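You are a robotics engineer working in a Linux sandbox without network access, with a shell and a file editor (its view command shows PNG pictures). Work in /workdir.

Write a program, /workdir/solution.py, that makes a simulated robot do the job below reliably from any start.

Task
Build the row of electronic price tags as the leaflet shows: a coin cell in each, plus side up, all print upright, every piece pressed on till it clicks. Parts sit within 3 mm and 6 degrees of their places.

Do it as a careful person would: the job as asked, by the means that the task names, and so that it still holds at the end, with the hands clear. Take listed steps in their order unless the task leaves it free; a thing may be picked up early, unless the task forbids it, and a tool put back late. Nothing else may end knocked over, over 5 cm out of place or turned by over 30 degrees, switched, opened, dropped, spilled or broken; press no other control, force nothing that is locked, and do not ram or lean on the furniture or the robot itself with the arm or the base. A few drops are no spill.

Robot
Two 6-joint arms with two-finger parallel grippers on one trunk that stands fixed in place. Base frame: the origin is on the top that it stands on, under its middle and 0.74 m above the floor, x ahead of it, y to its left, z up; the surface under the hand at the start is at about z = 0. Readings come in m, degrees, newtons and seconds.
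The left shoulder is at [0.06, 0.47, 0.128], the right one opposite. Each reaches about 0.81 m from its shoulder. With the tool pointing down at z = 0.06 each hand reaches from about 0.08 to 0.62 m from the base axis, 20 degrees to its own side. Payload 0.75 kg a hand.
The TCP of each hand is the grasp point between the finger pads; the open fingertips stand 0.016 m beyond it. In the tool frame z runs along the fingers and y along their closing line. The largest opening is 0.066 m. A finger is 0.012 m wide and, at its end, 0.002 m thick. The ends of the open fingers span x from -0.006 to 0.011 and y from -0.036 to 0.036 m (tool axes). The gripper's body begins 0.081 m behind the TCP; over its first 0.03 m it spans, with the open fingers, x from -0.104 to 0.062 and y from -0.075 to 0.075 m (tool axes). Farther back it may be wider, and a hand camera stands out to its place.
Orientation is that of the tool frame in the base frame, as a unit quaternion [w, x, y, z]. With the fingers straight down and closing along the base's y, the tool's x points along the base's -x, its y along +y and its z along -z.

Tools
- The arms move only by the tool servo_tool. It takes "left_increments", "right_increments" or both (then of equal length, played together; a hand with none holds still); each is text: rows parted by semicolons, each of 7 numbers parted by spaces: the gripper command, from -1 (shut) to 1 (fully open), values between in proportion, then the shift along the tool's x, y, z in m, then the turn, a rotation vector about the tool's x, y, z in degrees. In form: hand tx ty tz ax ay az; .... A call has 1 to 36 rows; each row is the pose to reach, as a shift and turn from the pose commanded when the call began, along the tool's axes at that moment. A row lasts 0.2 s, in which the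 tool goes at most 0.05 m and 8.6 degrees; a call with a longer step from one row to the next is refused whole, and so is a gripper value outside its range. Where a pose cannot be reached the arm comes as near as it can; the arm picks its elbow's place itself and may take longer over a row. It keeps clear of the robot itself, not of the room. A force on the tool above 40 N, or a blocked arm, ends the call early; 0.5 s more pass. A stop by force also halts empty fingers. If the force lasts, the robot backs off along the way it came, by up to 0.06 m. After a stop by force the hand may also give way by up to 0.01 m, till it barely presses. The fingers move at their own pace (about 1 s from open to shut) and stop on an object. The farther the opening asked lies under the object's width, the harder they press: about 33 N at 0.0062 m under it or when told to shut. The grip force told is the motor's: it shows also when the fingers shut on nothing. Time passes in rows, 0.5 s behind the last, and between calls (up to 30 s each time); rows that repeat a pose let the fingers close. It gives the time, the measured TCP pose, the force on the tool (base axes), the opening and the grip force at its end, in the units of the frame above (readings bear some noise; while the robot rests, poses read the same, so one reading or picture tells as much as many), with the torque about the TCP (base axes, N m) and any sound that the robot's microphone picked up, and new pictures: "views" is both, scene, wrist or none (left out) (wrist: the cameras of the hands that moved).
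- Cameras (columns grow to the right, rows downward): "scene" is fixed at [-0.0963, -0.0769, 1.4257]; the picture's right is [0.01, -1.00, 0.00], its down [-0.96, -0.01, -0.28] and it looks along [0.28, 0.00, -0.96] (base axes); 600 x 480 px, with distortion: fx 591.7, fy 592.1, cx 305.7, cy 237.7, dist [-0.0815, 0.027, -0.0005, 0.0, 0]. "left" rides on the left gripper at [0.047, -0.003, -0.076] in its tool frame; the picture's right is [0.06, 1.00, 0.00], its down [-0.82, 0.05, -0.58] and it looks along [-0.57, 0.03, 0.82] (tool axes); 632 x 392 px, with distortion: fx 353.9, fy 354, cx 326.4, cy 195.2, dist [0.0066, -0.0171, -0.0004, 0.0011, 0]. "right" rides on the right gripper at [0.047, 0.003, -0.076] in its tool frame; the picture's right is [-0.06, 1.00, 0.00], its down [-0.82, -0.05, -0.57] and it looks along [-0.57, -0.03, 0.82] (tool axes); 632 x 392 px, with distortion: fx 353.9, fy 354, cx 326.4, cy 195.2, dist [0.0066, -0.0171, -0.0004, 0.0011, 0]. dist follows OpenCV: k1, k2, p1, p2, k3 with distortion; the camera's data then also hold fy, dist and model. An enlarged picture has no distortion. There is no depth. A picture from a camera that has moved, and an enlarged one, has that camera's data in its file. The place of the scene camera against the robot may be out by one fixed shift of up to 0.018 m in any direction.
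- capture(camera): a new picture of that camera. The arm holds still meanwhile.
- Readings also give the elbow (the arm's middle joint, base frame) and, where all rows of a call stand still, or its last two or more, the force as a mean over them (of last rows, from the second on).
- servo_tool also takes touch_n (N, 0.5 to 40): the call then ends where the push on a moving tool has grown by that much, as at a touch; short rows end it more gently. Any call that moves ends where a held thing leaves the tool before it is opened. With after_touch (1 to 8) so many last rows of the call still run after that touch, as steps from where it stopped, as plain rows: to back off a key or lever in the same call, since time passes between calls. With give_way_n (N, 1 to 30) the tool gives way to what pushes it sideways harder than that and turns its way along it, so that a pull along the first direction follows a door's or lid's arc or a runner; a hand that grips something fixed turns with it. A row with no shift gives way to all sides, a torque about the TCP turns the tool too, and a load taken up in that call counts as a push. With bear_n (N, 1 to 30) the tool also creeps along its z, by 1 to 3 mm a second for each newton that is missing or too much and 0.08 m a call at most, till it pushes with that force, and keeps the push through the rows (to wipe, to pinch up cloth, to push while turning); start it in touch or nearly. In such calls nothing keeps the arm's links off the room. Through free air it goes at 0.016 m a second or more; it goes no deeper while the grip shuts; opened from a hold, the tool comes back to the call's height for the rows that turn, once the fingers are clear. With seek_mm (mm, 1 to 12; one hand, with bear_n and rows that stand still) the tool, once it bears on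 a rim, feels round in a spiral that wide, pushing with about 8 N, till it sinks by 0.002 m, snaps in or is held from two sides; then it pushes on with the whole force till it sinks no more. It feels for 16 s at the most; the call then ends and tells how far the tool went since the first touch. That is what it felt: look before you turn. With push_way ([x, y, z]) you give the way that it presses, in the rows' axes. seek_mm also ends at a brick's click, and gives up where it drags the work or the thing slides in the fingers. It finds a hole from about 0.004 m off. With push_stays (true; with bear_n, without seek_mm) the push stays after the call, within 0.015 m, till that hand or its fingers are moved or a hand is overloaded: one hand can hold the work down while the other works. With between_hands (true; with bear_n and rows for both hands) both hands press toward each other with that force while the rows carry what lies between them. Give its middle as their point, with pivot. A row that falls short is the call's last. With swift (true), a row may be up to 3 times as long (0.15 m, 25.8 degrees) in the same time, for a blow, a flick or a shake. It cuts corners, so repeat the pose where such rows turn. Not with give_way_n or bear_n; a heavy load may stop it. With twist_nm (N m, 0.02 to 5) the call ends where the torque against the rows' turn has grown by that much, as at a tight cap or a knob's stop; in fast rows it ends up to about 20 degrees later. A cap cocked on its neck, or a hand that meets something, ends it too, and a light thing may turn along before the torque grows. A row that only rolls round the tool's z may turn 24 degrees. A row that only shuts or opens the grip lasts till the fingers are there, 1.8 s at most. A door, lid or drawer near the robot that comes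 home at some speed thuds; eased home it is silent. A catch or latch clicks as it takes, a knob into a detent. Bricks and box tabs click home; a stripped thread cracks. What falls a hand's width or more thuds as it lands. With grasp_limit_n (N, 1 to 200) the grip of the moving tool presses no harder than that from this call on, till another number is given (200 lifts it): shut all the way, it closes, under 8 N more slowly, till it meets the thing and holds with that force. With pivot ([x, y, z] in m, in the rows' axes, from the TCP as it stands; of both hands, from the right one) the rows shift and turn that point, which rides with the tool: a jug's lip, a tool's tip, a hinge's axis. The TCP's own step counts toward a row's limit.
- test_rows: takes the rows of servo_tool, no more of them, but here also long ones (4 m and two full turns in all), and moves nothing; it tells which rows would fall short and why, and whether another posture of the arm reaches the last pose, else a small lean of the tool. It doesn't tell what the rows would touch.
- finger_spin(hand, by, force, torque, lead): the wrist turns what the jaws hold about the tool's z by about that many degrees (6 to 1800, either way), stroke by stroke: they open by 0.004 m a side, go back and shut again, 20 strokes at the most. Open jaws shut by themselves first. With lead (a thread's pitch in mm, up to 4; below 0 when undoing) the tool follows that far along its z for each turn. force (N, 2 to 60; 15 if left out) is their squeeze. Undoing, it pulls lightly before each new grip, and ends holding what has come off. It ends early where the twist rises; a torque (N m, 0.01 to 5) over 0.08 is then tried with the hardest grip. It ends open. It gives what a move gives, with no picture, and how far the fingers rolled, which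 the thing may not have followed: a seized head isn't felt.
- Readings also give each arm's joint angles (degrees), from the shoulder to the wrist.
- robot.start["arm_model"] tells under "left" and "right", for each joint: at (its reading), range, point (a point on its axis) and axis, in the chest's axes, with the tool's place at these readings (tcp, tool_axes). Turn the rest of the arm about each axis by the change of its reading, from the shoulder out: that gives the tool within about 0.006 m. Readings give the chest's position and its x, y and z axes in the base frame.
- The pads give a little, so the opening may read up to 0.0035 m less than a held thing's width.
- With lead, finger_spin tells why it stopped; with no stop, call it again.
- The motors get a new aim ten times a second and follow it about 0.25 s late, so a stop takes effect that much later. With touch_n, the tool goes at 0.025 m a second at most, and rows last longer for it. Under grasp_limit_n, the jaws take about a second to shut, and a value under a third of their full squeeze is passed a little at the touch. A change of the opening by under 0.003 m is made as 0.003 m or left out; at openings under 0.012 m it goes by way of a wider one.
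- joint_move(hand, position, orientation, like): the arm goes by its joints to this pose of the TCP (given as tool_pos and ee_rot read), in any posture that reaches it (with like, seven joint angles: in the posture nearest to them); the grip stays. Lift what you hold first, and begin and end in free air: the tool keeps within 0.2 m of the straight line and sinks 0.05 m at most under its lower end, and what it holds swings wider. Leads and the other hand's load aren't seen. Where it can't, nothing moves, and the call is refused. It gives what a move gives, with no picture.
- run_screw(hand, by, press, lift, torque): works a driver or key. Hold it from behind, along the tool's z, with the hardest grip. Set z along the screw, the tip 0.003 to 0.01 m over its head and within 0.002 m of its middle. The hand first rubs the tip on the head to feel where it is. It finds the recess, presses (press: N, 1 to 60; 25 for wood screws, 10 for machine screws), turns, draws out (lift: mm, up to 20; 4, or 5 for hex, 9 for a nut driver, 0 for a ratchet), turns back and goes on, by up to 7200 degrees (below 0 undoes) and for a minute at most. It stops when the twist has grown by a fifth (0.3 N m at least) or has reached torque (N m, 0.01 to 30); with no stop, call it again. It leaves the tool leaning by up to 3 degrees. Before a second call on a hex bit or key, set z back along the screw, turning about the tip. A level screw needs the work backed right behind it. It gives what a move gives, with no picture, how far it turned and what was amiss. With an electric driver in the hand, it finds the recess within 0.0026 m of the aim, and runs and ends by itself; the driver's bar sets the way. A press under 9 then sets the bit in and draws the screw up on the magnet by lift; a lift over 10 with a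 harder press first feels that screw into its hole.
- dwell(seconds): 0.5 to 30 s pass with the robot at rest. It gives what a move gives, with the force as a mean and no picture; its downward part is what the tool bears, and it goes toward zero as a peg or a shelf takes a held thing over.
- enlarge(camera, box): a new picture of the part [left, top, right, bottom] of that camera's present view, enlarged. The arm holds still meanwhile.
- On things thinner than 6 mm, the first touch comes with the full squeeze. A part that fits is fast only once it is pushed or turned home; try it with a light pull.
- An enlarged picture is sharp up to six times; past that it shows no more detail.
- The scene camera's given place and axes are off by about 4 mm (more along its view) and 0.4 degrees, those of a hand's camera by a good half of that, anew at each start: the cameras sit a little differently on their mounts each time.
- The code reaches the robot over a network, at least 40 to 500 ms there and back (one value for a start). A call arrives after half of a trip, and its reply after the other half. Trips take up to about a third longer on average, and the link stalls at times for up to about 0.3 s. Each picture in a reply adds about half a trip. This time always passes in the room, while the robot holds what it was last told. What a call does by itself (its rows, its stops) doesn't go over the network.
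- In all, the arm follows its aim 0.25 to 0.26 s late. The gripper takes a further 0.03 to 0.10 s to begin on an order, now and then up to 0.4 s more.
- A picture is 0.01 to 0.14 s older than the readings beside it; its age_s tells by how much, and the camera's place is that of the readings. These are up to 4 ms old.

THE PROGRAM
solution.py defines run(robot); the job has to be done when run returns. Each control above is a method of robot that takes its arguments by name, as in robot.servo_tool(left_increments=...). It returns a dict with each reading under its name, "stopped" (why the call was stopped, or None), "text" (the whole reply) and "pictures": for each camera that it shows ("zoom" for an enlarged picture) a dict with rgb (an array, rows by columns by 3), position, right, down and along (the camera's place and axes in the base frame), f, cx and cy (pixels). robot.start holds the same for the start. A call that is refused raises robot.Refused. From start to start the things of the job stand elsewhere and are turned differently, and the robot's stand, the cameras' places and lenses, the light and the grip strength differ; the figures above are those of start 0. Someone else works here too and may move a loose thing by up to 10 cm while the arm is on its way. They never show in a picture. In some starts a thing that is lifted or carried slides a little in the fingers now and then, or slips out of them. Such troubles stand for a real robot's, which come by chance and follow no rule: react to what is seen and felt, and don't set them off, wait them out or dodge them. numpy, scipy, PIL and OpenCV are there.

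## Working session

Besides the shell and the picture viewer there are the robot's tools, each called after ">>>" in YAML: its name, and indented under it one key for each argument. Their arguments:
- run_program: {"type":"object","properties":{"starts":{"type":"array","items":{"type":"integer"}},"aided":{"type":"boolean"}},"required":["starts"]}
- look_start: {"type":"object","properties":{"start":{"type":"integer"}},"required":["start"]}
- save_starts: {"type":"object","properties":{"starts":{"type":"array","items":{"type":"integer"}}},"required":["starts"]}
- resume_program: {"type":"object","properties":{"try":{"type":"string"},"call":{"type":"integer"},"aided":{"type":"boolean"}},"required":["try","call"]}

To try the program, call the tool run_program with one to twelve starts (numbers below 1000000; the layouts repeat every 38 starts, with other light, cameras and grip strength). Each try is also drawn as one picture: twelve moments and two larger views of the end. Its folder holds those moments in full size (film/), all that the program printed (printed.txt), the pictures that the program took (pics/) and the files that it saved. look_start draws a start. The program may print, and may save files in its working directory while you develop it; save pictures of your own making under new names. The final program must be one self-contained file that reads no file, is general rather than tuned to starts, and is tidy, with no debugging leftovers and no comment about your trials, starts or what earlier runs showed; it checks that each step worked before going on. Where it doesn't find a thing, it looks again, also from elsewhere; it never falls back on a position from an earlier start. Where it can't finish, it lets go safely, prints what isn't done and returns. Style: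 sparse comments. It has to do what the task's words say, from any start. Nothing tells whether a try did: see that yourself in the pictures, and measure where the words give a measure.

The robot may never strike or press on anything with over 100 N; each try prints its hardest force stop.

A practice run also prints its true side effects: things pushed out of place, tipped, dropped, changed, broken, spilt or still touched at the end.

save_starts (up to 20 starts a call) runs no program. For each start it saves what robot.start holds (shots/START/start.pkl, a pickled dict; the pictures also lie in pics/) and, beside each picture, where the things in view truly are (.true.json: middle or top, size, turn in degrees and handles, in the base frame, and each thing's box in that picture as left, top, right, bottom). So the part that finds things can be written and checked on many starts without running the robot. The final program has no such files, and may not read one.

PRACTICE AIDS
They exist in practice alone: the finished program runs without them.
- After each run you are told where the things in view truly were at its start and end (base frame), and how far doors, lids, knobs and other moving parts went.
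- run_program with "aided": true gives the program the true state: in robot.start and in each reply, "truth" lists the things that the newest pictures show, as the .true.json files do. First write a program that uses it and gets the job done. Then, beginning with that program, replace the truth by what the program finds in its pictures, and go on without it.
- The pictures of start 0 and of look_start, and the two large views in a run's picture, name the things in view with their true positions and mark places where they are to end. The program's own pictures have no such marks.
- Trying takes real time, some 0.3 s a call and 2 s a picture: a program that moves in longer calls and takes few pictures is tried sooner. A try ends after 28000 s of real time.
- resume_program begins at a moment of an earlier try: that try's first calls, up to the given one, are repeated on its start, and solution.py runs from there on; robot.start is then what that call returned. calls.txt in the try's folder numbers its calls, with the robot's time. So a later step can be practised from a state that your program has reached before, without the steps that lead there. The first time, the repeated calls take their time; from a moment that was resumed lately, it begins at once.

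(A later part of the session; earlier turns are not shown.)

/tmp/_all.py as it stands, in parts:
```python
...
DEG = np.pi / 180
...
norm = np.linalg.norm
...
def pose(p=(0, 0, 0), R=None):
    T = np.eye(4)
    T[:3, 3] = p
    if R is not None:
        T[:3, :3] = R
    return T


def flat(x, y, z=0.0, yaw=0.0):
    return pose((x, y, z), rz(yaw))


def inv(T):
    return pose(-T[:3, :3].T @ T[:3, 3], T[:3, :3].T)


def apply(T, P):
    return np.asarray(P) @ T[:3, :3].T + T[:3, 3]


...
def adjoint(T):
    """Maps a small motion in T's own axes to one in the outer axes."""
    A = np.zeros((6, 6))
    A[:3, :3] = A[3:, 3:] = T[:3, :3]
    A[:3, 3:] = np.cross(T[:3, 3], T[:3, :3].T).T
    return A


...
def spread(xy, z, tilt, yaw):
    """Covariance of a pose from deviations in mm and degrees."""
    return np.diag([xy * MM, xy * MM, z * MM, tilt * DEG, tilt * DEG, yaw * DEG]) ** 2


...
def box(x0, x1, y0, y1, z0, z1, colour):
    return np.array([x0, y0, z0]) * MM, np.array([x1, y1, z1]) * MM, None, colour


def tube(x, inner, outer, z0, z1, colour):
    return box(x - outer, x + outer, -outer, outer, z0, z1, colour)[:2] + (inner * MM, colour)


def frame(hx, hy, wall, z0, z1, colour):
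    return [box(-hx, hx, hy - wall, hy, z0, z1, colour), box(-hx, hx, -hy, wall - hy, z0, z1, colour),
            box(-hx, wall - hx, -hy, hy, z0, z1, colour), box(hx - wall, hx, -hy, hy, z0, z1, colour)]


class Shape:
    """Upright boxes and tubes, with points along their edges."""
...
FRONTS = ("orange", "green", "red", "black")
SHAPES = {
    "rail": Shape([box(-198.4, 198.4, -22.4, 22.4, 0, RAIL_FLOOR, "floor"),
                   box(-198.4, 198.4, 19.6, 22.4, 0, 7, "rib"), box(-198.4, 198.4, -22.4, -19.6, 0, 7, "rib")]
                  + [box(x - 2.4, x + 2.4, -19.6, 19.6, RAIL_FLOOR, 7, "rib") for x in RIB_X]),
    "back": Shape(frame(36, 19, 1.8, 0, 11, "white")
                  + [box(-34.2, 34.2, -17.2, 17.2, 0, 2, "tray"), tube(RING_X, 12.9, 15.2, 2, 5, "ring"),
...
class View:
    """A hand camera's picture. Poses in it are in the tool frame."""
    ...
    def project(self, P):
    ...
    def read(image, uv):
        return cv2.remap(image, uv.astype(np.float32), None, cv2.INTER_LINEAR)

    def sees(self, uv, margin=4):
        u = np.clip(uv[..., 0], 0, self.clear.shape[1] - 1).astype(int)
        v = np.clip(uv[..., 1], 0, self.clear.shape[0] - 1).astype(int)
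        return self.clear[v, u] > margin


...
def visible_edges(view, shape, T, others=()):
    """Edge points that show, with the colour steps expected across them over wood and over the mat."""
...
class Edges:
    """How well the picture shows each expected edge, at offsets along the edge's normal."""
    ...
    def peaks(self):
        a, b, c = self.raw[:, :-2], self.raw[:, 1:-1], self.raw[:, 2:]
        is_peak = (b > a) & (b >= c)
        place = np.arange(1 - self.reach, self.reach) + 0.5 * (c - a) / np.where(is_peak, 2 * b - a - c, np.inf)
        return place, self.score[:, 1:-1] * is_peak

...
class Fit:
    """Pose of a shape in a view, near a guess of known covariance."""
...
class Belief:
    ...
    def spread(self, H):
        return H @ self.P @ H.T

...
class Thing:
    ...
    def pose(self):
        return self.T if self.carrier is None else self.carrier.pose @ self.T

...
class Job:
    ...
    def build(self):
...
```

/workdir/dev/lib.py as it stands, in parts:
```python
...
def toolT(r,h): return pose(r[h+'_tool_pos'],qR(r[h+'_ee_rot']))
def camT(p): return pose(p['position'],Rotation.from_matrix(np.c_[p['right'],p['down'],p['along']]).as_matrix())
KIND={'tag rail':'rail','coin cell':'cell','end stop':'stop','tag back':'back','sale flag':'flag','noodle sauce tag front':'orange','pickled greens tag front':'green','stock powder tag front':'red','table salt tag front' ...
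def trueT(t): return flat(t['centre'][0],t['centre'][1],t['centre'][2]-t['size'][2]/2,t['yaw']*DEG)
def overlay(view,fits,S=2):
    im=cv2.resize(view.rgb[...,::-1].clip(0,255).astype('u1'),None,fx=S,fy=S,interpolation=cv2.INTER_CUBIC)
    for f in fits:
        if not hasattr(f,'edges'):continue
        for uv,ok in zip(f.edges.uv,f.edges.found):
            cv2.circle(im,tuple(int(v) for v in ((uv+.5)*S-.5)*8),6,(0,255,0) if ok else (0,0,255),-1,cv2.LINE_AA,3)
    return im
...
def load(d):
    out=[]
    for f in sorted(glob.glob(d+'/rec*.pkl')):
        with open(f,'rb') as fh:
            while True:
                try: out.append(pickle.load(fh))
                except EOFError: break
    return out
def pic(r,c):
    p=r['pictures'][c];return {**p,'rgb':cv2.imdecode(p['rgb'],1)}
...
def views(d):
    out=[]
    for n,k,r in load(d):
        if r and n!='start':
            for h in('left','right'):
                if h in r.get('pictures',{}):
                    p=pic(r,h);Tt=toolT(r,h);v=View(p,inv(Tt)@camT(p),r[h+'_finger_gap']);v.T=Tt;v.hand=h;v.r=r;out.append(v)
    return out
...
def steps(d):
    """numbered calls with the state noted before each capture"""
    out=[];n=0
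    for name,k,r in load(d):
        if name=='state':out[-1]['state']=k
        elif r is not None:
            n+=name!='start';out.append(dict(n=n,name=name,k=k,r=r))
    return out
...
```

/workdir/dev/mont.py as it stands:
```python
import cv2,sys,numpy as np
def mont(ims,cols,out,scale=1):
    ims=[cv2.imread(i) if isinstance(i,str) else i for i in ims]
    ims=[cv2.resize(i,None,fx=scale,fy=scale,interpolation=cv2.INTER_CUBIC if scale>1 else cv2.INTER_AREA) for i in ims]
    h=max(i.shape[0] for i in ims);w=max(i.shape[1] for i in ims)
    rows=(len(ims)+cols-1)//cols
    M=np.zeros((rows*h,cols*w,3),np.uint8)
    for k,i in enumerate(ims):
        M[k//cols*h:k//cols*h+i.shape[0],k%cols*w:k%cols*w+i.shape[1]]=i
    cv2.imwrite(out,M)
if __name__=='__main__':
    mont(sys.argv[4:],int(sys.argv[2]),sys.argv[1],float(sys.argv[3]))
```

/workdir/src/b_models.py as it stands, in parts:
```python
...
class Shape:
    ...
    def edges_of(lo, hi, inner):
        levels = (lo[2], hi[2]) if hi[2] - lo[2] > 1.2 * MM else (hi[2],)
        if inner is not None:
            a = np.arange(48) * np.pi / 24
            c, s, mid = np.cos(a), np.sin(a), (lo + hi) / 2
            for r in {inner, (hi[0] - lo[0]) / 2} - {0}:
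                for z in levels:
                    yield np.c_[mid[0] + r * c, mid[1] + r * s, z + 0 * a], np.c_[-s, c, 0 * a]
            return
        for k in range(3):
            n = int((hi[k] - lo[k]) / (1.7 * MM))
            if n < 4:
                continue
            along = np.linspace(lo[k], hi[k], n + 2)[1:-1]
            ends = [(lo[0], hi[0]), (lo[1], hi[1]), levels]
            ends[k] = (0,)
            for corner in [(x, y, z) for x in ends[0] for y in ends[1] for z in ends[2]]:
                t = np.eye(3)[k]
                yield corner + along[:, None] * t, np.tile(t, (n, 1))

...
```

View /workdir/dev/m.png

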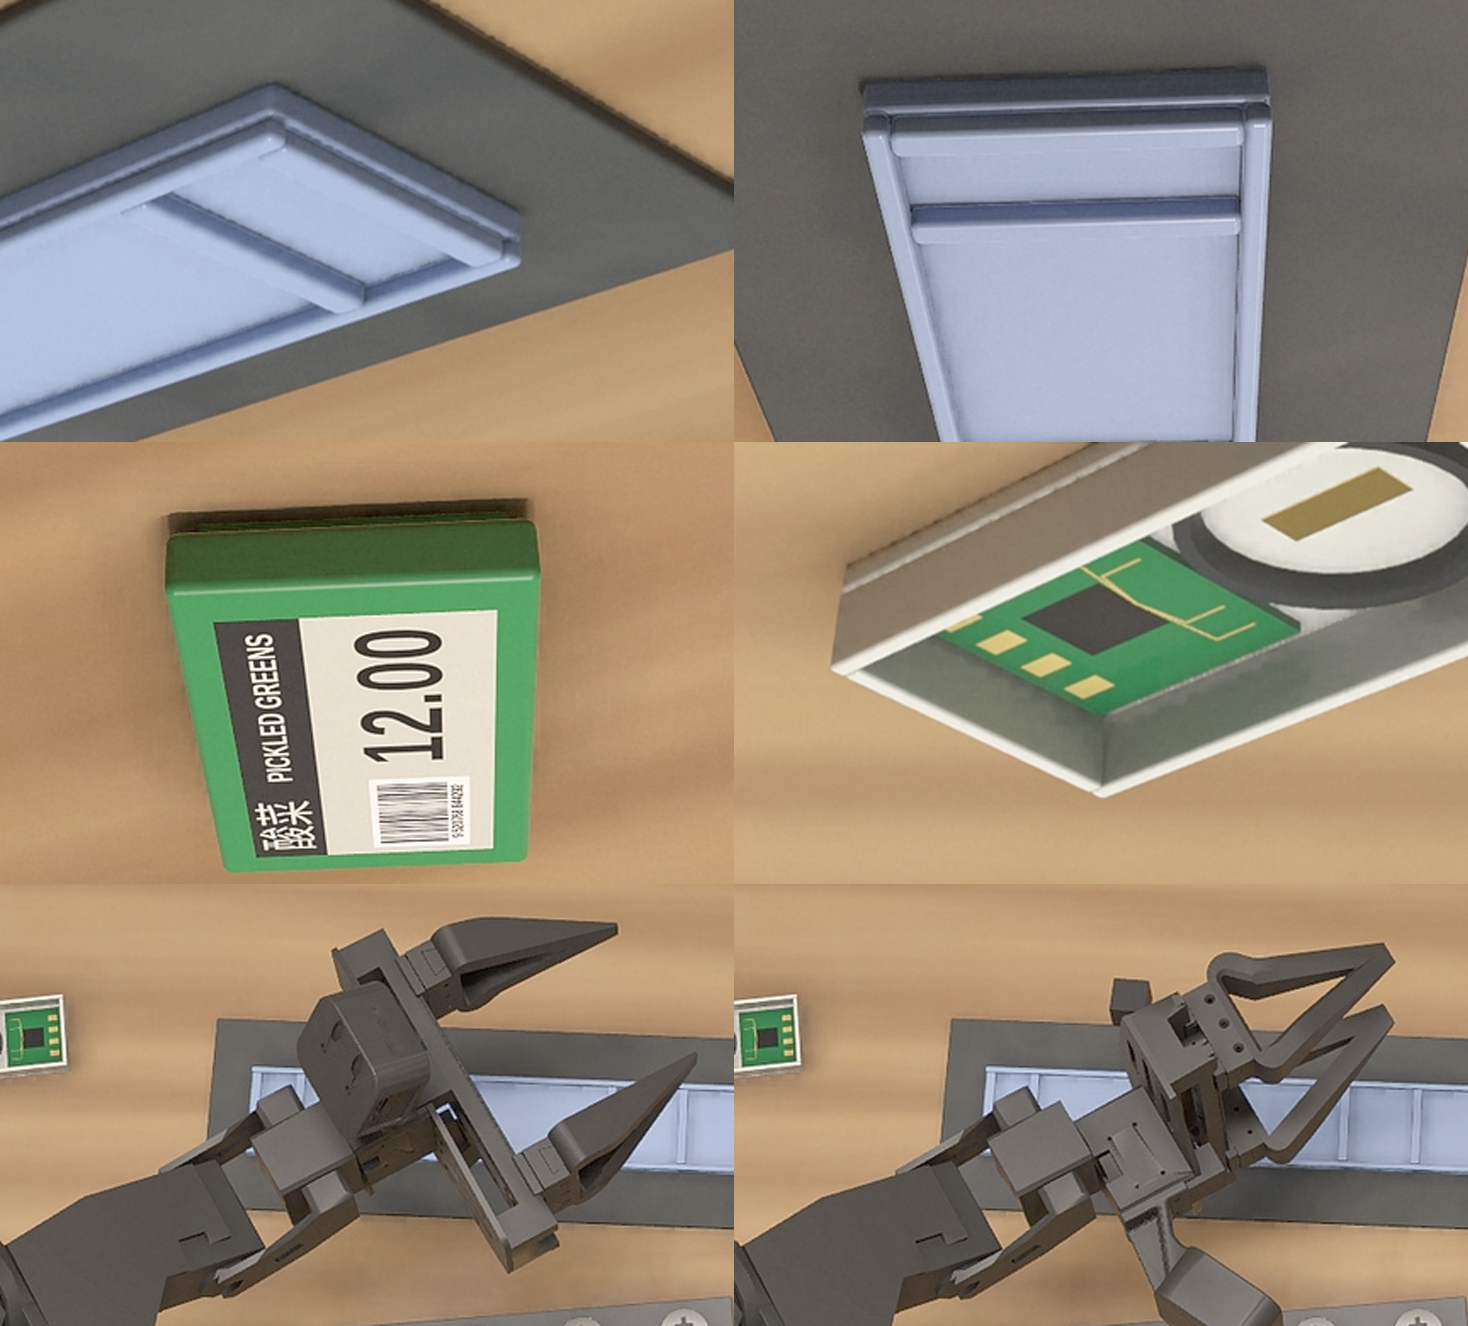

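```bash
cd /workdir; cat > dev/cal.py <<'E'
from lib import *
def data():
    D={}
    def add(kind,v,G):D.setdefault('front' if kind in FRONTS else kind,[]).append([v,G,kind])
    for s in steps('runs/013_start0'):
        if 'state' not in s:continue
        st=s['state'];z=s['name']=='enlarge';v=View(pic(s['r'],'zoom' if z else st['hand']),st['mount'],st['gap']);v.zoom=z
        for kind,T,*_ in st['things']:
            if kind=='back' and norm(T[:2,3]-(.274,.255))<.01:T=flat(.212,.265,0,-50*DEG)
            G=inv(st['pose'])@T;P=apply(G,SHAPES[kind].points)
            if (v.sees(v.project(P))&(norm(P-v.mount[:3,3],axis=1)<.25)).mean()>(.1 if kind=='rail' else .4):add(kind,v,G)
    for s in steps('runs/012_start0')[:56]:
        if 'state' not in s:continue
        st=s['state'];v=View(pic(s['r'],st['hand']),st['mount'],st['gap']);v.zoom=False
        for kind,T,*_ in st['things']:
            G=inv(st['pose'])@T
            if kind=='back' and norm(G[:3,3])<.09 and s['n'] in(5,7,9,12,15,45,47,48,53):add(kind,v,G)
    st,log=pickle.load(open('runs/008_start1/log.pkl','rb'))
    for l in log:
        r=l['r'];h=l['h']
        if h in r.get('pictures',{}):
            p=r['pictures'][h];Tt=toolT(r,h);M=inv(Tt)@camT(p);t=min([t for t in st['truth'] if t['name']==('tag rail' if l['tag']=='rail' else l['tag'])],key=lambda t:norm(t['centre']-Tt[:3,3]))
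            v=View(p,M,.066);v.zoom=False;k=KIND[t['name']]
            if k=='rail':continue
            G=Fit(v,SHAPES[k],inv(Tt)@trueT(t),spread(6,6,3,3)).T;add(k,v,G)
        elif l['tag']=='zoom' and k!='rail':
            v=View(r['pictures']['zoom'],M,.066);v.zoom=True;add(k,v,G)
    return D
def calibrate(V,build,p,rounds=4,cov=spread(2,2,1,1)):
    keys=list(p);V=[list(v) for v in V]
    for it in range(rounds):
        A=np.eye(len(keys)+1)/1.0**2;b=np.zeros(len(keys)+1);Q=[];cache={}
        for item in V:
            v,G,kind=item
            if kind not in cache:
                sh=build(p,kind);cache[kind]=sh,np.stack([(build({**p,k:p[k]+1e-5},kind).points-sh.points)/1e-5 for k in keys],-1)
            sh,dP=cache[kind]
            f=Fit(v,sh,G,cov if it==0 else spread(.7,.7,.7,.3))
            Q.append(f.quality)
            if f.quality<.45:continue
            item[1]=f.T
            seen=visible_edges(v,sh,f.T);e=Edges(v,f.T,*seen,9);place,wt=e.peaks()
            near=wt*np.exp(-.5*(place/(2.5 if it<rounds-1 else 1.5))**2);tot=near.sum(1)+1e-9;w=tot/(tot+.15)/2;d=(near*place).sum(1)/tot
            idx=[np.abs(sh.points-x).sum(1).argmin() for x in seen[0]]
            a=v.read(v.sharp,np.stack([e.uv+2*e.normal,e.uv-2*e.normal],1)).sum(2);dark=(a[:,1]-a[:,0])/(a.sum(1)+1)
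            Jt=np.c_[np.einsum('nk,nkj->nj',e.J[:,:3],dP[idx]),dark]
            Hpp=e.J.T@(e.J*w[:,None])+np.linalg.inv(spread(5,5,3,3));Hpt=e.J.T@(Jt*w[:,None]);K=np.linalg.solve(Hpp,Hpt)
            A+=Jt.T@(Jt*w[:,None])-Hpt.T@K;b+=Jt.T@(w*d)-K.T@(e.J.T@(w*d))
        x=np.linalg.solve(A,b)
        for k,dx in zip(keys,x):p[k]+=dx
    sd=np.sqrt(np.diag(np.linalg.inv(A)))
    print(' '.join('%s=%.2f(%.2f)'%(k,p[k],s) for k,s in zip(keys,sd)),'bias %.2f'%x[-1]);print(np.round(Q,2))
    return V,p
if __name__=='__main__':
    D=data();print({k:len(v) for k,v in D.items()})
    def back(p,k):return Shape(frame(36,19,p['wall'],0,11,'white')+[box(p['wall']-36,36-p['wall'],p['wall']-19,19-p['wall'],0,p['fl'],'tray'),tube(p['rx'],p['ri'],p['ro'],p['fl'],p['rh'],'ring'),
        box(p['g0'],p['g1'],-p['gy'],p['gy'],p['fl'],p['fl']+.1,'gold'),box(p['b0'],p['b1'],-p['by'],p['by'],p['fl'],p['bh'],'board'),box(p['c0'],p['c1'],p['cy0'],p['cy1'],p['bh'],p['bh']+.1,'chip')])
    def rail(p,k):return Shape([box(-199,199,-22.5,22.5,0,p['fl'],'floor'),box(-199,199,p['wi'],22.5,p['fl'],7,'rib'),box(-199,199,-22.5,-p['wi'],p['fl'],7,'rib')]+[box(s*p[x]-p['rw'],s*p[x]+p['rw'],-p['wi'],p['wi'],p['fl'],p['rh'],'rib') for x in('r1','r2','r3','r4') for s in(-1,1)])
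    def front(p,k):return Shape([box(-36,36,-19,19,p['lip'],p['top'],k),box(-33.8,33.8,-16.8,16.8,0,p['lip'],k),box(p['x0'],p['x1'],p['y0'],p['y1'],p['top'],p['top']+.05,'screen'),box(p['x0'],p['x1'],p['y1'],p['y2'],p['top'],p['top']+.05,'header')])
    def flag(p,k):return Shape([box(-p['hx'],p['hx'],-19,19,0,p['top'],'pink'),box(-p['sx'],p['sx'],p['y0'],p['y1'],p['top'],p['top']+.05,'white')])
    def stop(p,k):return Shape([box(-p['hx'],p['hx'],-19,19,0,p['top'],'yellow')])
    out={}
    for k,b,p in(('back',back,dict(wall=1.8,fl=2,rx=-12,ri=12.9,ro=15.2,rh=5,g0=-19,g1=-5,gy=2.5,b0=5.3,b1=33.3,by=15.5,bh=3.3,c0=13.7,c1=24.5,cy0=-5.2,cy1=5.2)),
        ('rail',rail,dict(fl=4,wi=19.6,rw=2.4,rh=6.7,r1=18,r2=96,r3=174,r4=196)),('front',front,dict(lip=3,top=9,x0=-30.3,x1=30.3,y0=-14.7,y1=6,y2=14.7)),
        ('flag',flag,dict(hx=15,top=16,sx=14.3,y0=15.4,y1=18.2)),('stop',stop,dict(hx=8,top=16))):
        V,p=calibrate(D[k],b,p,cov=spread(3,2,1,1 if k!='rail' else .3));out[k]=[overlay(v,[Fit(v,b(p,kind),G,spread(.5,.5,.5,.3))],1) for v,G,kind in V if v.zoom]
    pickle.dump(out,open('/tmp/ov.pkl','wb'))
E
time python3 dev/cal.py
```

```text
{'rail': 16, 'back': 15, 'cell': 16, 'stop': 11, 'front': 17, 'flag': 10}
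wall=1.91(0.02) fl=2.21(0.08) rx=-11.88(0.03) ri=12.80(0.71) ro=15.53(0.71) rh=6.17(0.07) g0=-19.00(1.00) g1=-5.00(1.00) gy=2.54(0.04) b0=5.31(0.04) b1=33.42(0.08) by=15.06(0.04) bh=3.80(0.09) c0=13.72(0.08) c1=24.33(0.08) cy0=-5.42(0.06) cy1=4.91(0.06) bias -0.08
[0.9  0.17 0.63 0.17 0.84 0.73 0.73 0.67 0.65 0.74 0.68 0.82 0.7  0.92 0.75]
fl=3.55(0.02) wi=20.09(0.02) rw=2.13(0.01) rh=7.03(0.04) r1=17.71(0.10) r2=94.62(0.12) r3=173.98(0.05) r4=196.50(0.05) bias 1.06
[0.84 0.31 0.74 0.94 0.9  0.83 0.9  0.97 0.78 0.98 0.86 0.76 0.78 0.81 0.93 0.92]
lip=2.12(0.11) top=8.67(0.09) x0=-30.61(0.05) x1=30.33(0.03) y0=-14.71(0.03) y1=5.76(0.03) y2=14.73(0.03) bias 0.54
[0.99 1.   0.97 0.99 0.92 0.92 0.88 0.77 0.96 0.97 0.92 1.   0.92 0.98 1.   0.99 0.92]
hx=14.99(0.03) top=15.75(0.07) sx=14.30(1.00) y0=15.72(0.05) y1=18.43(0.04) bias -0.30
[0.95 0.99 0.92 0.9  0.99 0.88 0.98 0.9  0.99 0.99]
hx=7.87(0.02) top=15.55(0.16) bias 1.19
[0.98 1.   0.98 0.98 0.83 0.99 0.94 0.92 0.86 0.05 0.04]
real	0m23.282s
user	0m40.886s
sys	0m1.227s
```

```bash
cd /workdir; python3 - <<'E'
s=open('src/b_models.py').read()
s=s.replace("for r in {inner, (hi[0] - lo[0]) / 2} - {0}:","for r in filter(None, (inner, (hi[0] - lo[0]) / 2)):")
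s=s.replace("if n < 4:","if n < (4 if k == 2 else 2):")
open('src/b_models.py','w').write(s)
s=open('dev/cal.py').read()
i=s.index("    out={}")
s=s[:i]+'''    def cell(p,k):return Shape([tube(0,0,12.25,0,p['top'],'steel')])
    out={}
    for k,b,p in(('back',back,dict(wall=1.9,fl=2,rx=-12,ri=12.9,ro=15.4,rh=6,g0=-19,g1=-5,gy=2.5,b0=5.3,b1=33.3,by=15.1,bh=3.7,c0=13.7,c1=24.5,cy0=-5.2,cy1=5.2)),
        ('rail',rail,dict(fl=4,wi=19.9,rw=2.2,rh=7,r1=18,r2=96,r3=174,r4=196)),('cell',cell,dict(top=5))):
        V,p=calibrate(D[k],b,p,cov=spread(3,2,1,1 if k!='rail' else .3));out[k]=[overlay(v,[Fit(v,b(p,kind),G,spread(.5,.5,.5,.3))],1) for v,G,kind in V if v.zoom]
    mont(out['back'][-2:]+out['rail'][:1]+out['rail'][5:6]+out['cell'][:2],2,'dev/m.png',1.25)
'''
open('dev/cal.py','w').write(s)
E
python3 dev/cal.py
```

```text
{'rail': 16, 'back': 15, 'cell': 16, 'stop': 11, 'front': 17, 'flag': 10}
wall=1.95(0.02) fl=2.02(0.08) rx=-11.88(0.03) ri=13.18(0.02) ro=15.08(0.02) rh=6.04(0.08) g0=-18.69(0.11) g1=-4.62(0.12) gy=2.52(0.04) b0=5.38(0.04) b1=33.42(0.08) by=15.05(0.04) bh=3.77(0.09) c0=13.77(0.08) c1=24.33(0.09) cy0=-5.40(0.06) cy1=4.90(0.06) bias -0.27
[0.89 0.19 0.64 0.16 0.84 0.8  0.81 0.76 0.73 0.79 0.74 0.83 0.79 0.92 0.81]
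fl=3.54(0.03) wi=20.11(0.02) rw=2.14(0.01) rh=7.05(0.04) r1=17.70(0.10) r2=94.60(0.12) r3=174.04(0.05) r4=196.60(0.05) bias 1.12
[0.87 0.31 0.73 0.95 0.9  0.83 0.88 0.97 0.78 0.98 0.85 0.7  0.78 0.83 0.94 0.92]
top=3.97(0.06) bias -0.28
[1.   0.87 0.91 0.63 0.77 0.91 0.8  0.9  0.87 0.62 0.77 0.93 0.91 0.9  0.84 0.86]
```

View /workdir/dev/m.png

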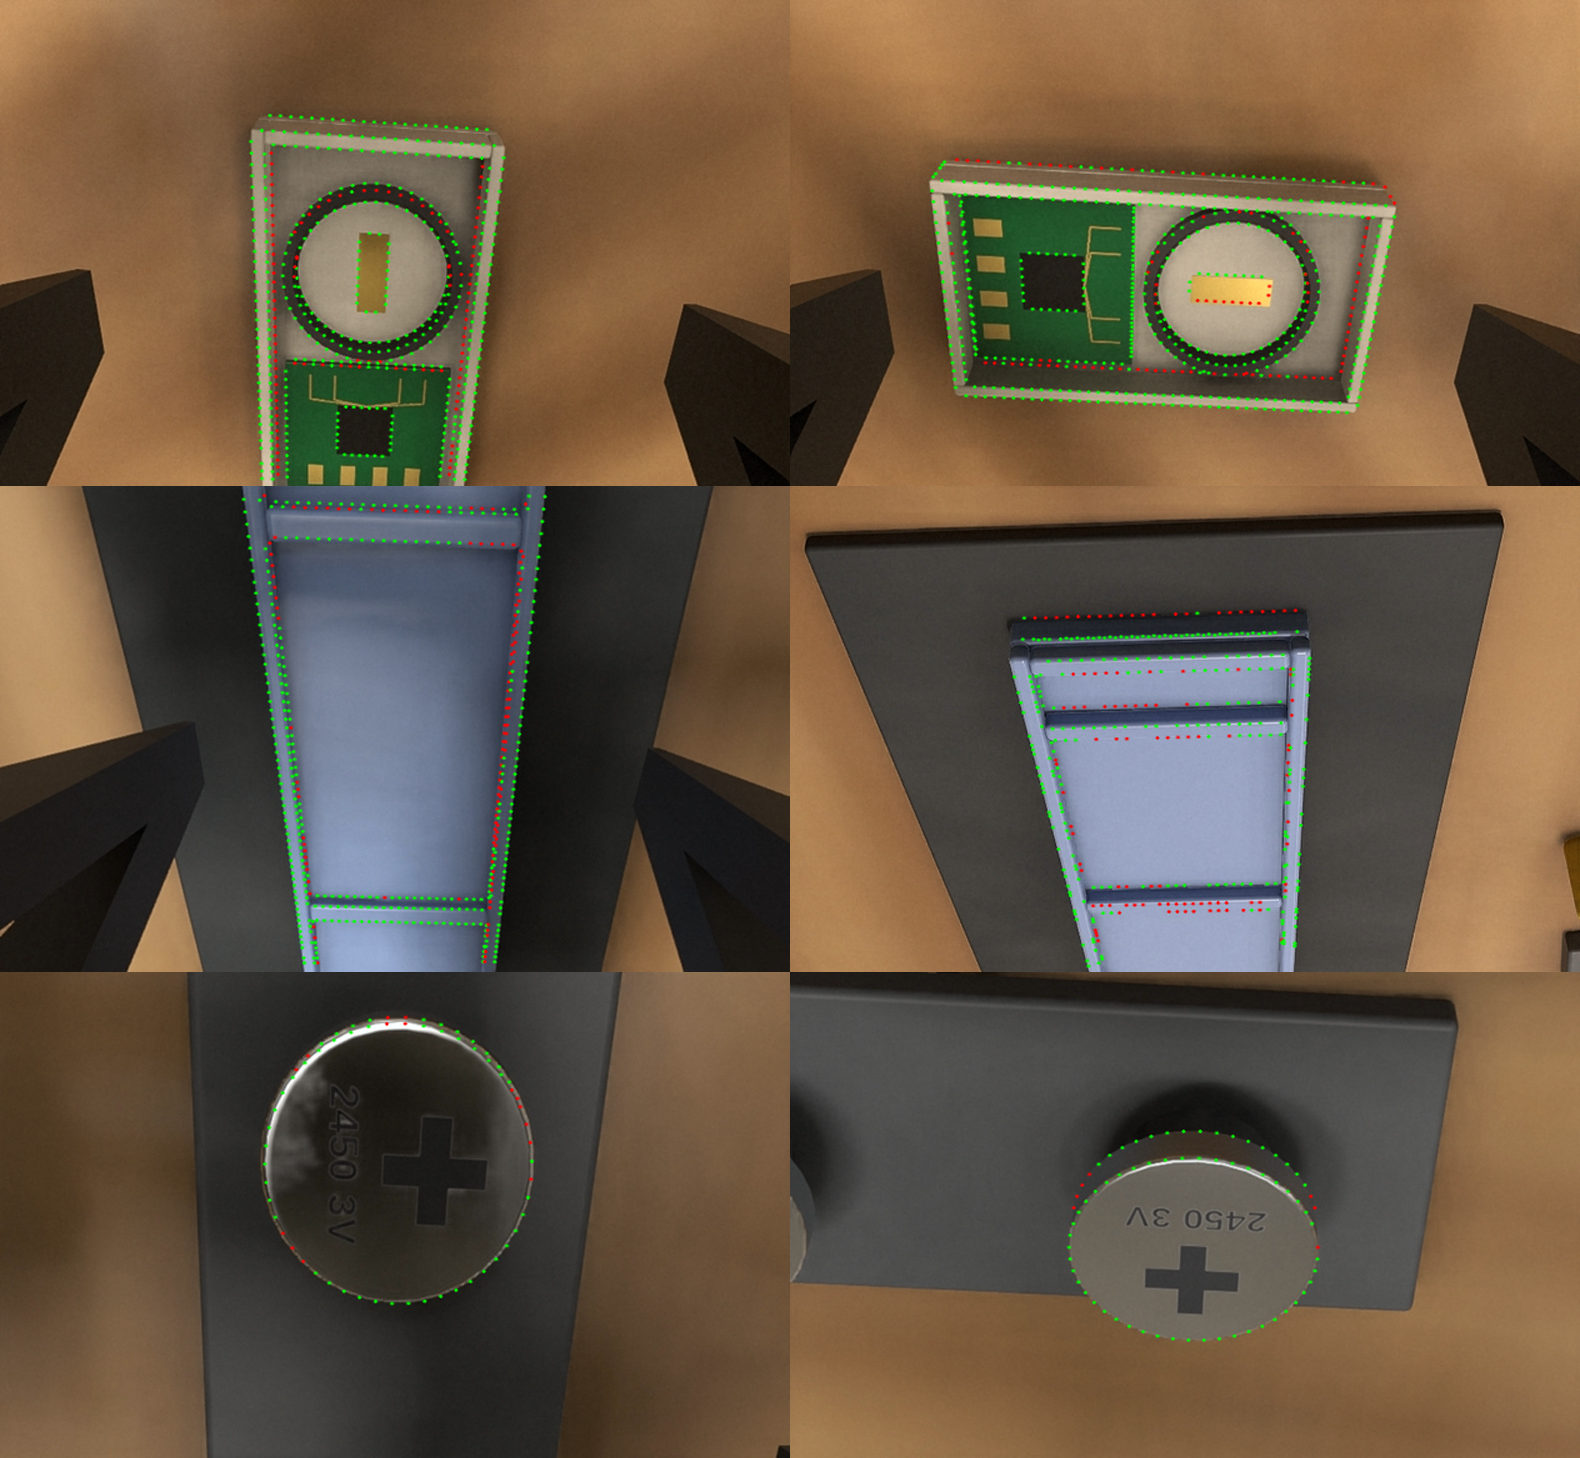

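```bash
cd /workdir; cat > dev/cal2.py <<'E'
from cal import *
D=data()
for d in('runs/010_start0',):pass
def rail(p,k):return Shape([box(-p['e'],p['e'],-p['hw'],p['hw'],0,p['fl'],'floor'),box(-p['e'],p['e'],p['wi'],p['wo'],p['fl'],7,'rib'),box(-p['e'],p['e'],-p['wo'],-p['wi'],p['fl'],7,'rib')]+[box(s*x-p['rw'],s*x+p['rw'],-p['wi'],p['wi'],p['fl'],p['rh'],'rib') for x in(18,96,174,196) for s in(-1,1)])
V=D['rail']
for s in (0,2,5,13,31):
    for v in views('runs/009_start%d'%s):
        if v.T[2,3]<.15:
            T=trueT([t for t in v.r['truth'] if t['name']=='tag rail'][0]);G=inv(v.T)@T;piv=apply(inv(T),v.T[:3,3])*(1,0,0);A=adjoint(pose(piv))
            f=Fit(v,SHAPES['rail'],G,A@spread(6,5,2.5,3)@A.T);v.zoom=False
            if f.quality>.7:V.append([v,f.T,'rail'])
print(len(V))
for sub in ([v for v in V if v[0].zoom],[v for v in V if not v[0].zoom]):
    calibrate(sub,rail,dict(e=198.6,hw=22.4,wo=22.2,fl=3.7,wi=19.8,rw=2.2,rh=7),cov=spread(3,2,1,.3))
import json
for s in range(38):
    T={}
    for f in glob.glob(f'shots/{s}/pics/*.true.json'):
        j=json.load(open(f));j=j if isinstance(j,list) else j.get('things',j)
        for t in j: T[(t['name'],tuple(t['centre']))]=t
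    print(s,{t['yaw'] for t in T.values() if t['name']=='coin cell'},end='; ')
S=steps('runs/012_start0');ims=[]
for s in S:
    if 'state' in s and any(k=='cell' and h for k,T,h,*_ in s['state']['things']):ims.append(pic(s['r'],s['state']['hand'])['rgb'][:250,170:480,::-1])
mont(ims[::max(1,len(ims)//15)][:15],5,'dev/m.png')
E
python3 dev/cal2.py
```

```text
55
e=198.53(0.05) hw=21.85(0.04) wo=22.38(0.05) fl=3.83(0.03) wi=19.88(0.04) rw=2.11(0.02) rh=7.17(0.05) bias 0.95
[0.73 0.88 0.88 0.76 0.85 0.76 0.77 0.87]
e=197.64(0.07) hw=20.46(0.06) wo=22.25(0.02) fl=2.85(0.05) wi=19.93(0.01) rw=1.94(0.01) rh=5.69(0.05) bias 0.43
[0.82 0.91 0.81 0.87 0.96 0.86 0.9  0.87 0.94 0.91 0.81 0.8  0.96 0.9  0.9  0.87 0.95 0.9  0.86 0.79 0.91 0.86 0.82 0.8  0.96 0.92 0.86 0.85 0.93 0.63 0.71 0.96 0.92 0.84 0.79 0.91 0.91 0.85 0.86
 0.96 0.93 0.91 0.88 0.95 0.81 0.84 0.79]
0 {-85.0}; 1 {-85.0}; 2 {-94.0}; 3 {-89.0}; 4 {-92.0}; 5 {-85.0}; 6 {-91.0}; 7 {-90.0}; 8 {-90.0}; 9 {-82.0}; 10 {-114.0}; 11 {-93.0}; 12 {-95.0}; 13 {-104.0}; 14 {-92.0}; 15 {-89.0}; 16 {-95.0}; 17 {-58.0}; 18 {-93.0}; 19 {-84.0}; 20 set(); 21 {-85.0}; 22 {-97.0}; 23 {-93.0}; 24 {-92.0}; 25 {-98.0}; 26 {-93.0}; 27 {-90.0}; 28 {-91.0}; 29 {-122.0}; 30 {-85.0}; 31 {-90.0}; 32 {-91.0}; 33 {-80.0}; 34 {-91.0}; 35 {-90.0}; 36 {-90.0}; 37 {-116.0}; 
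```

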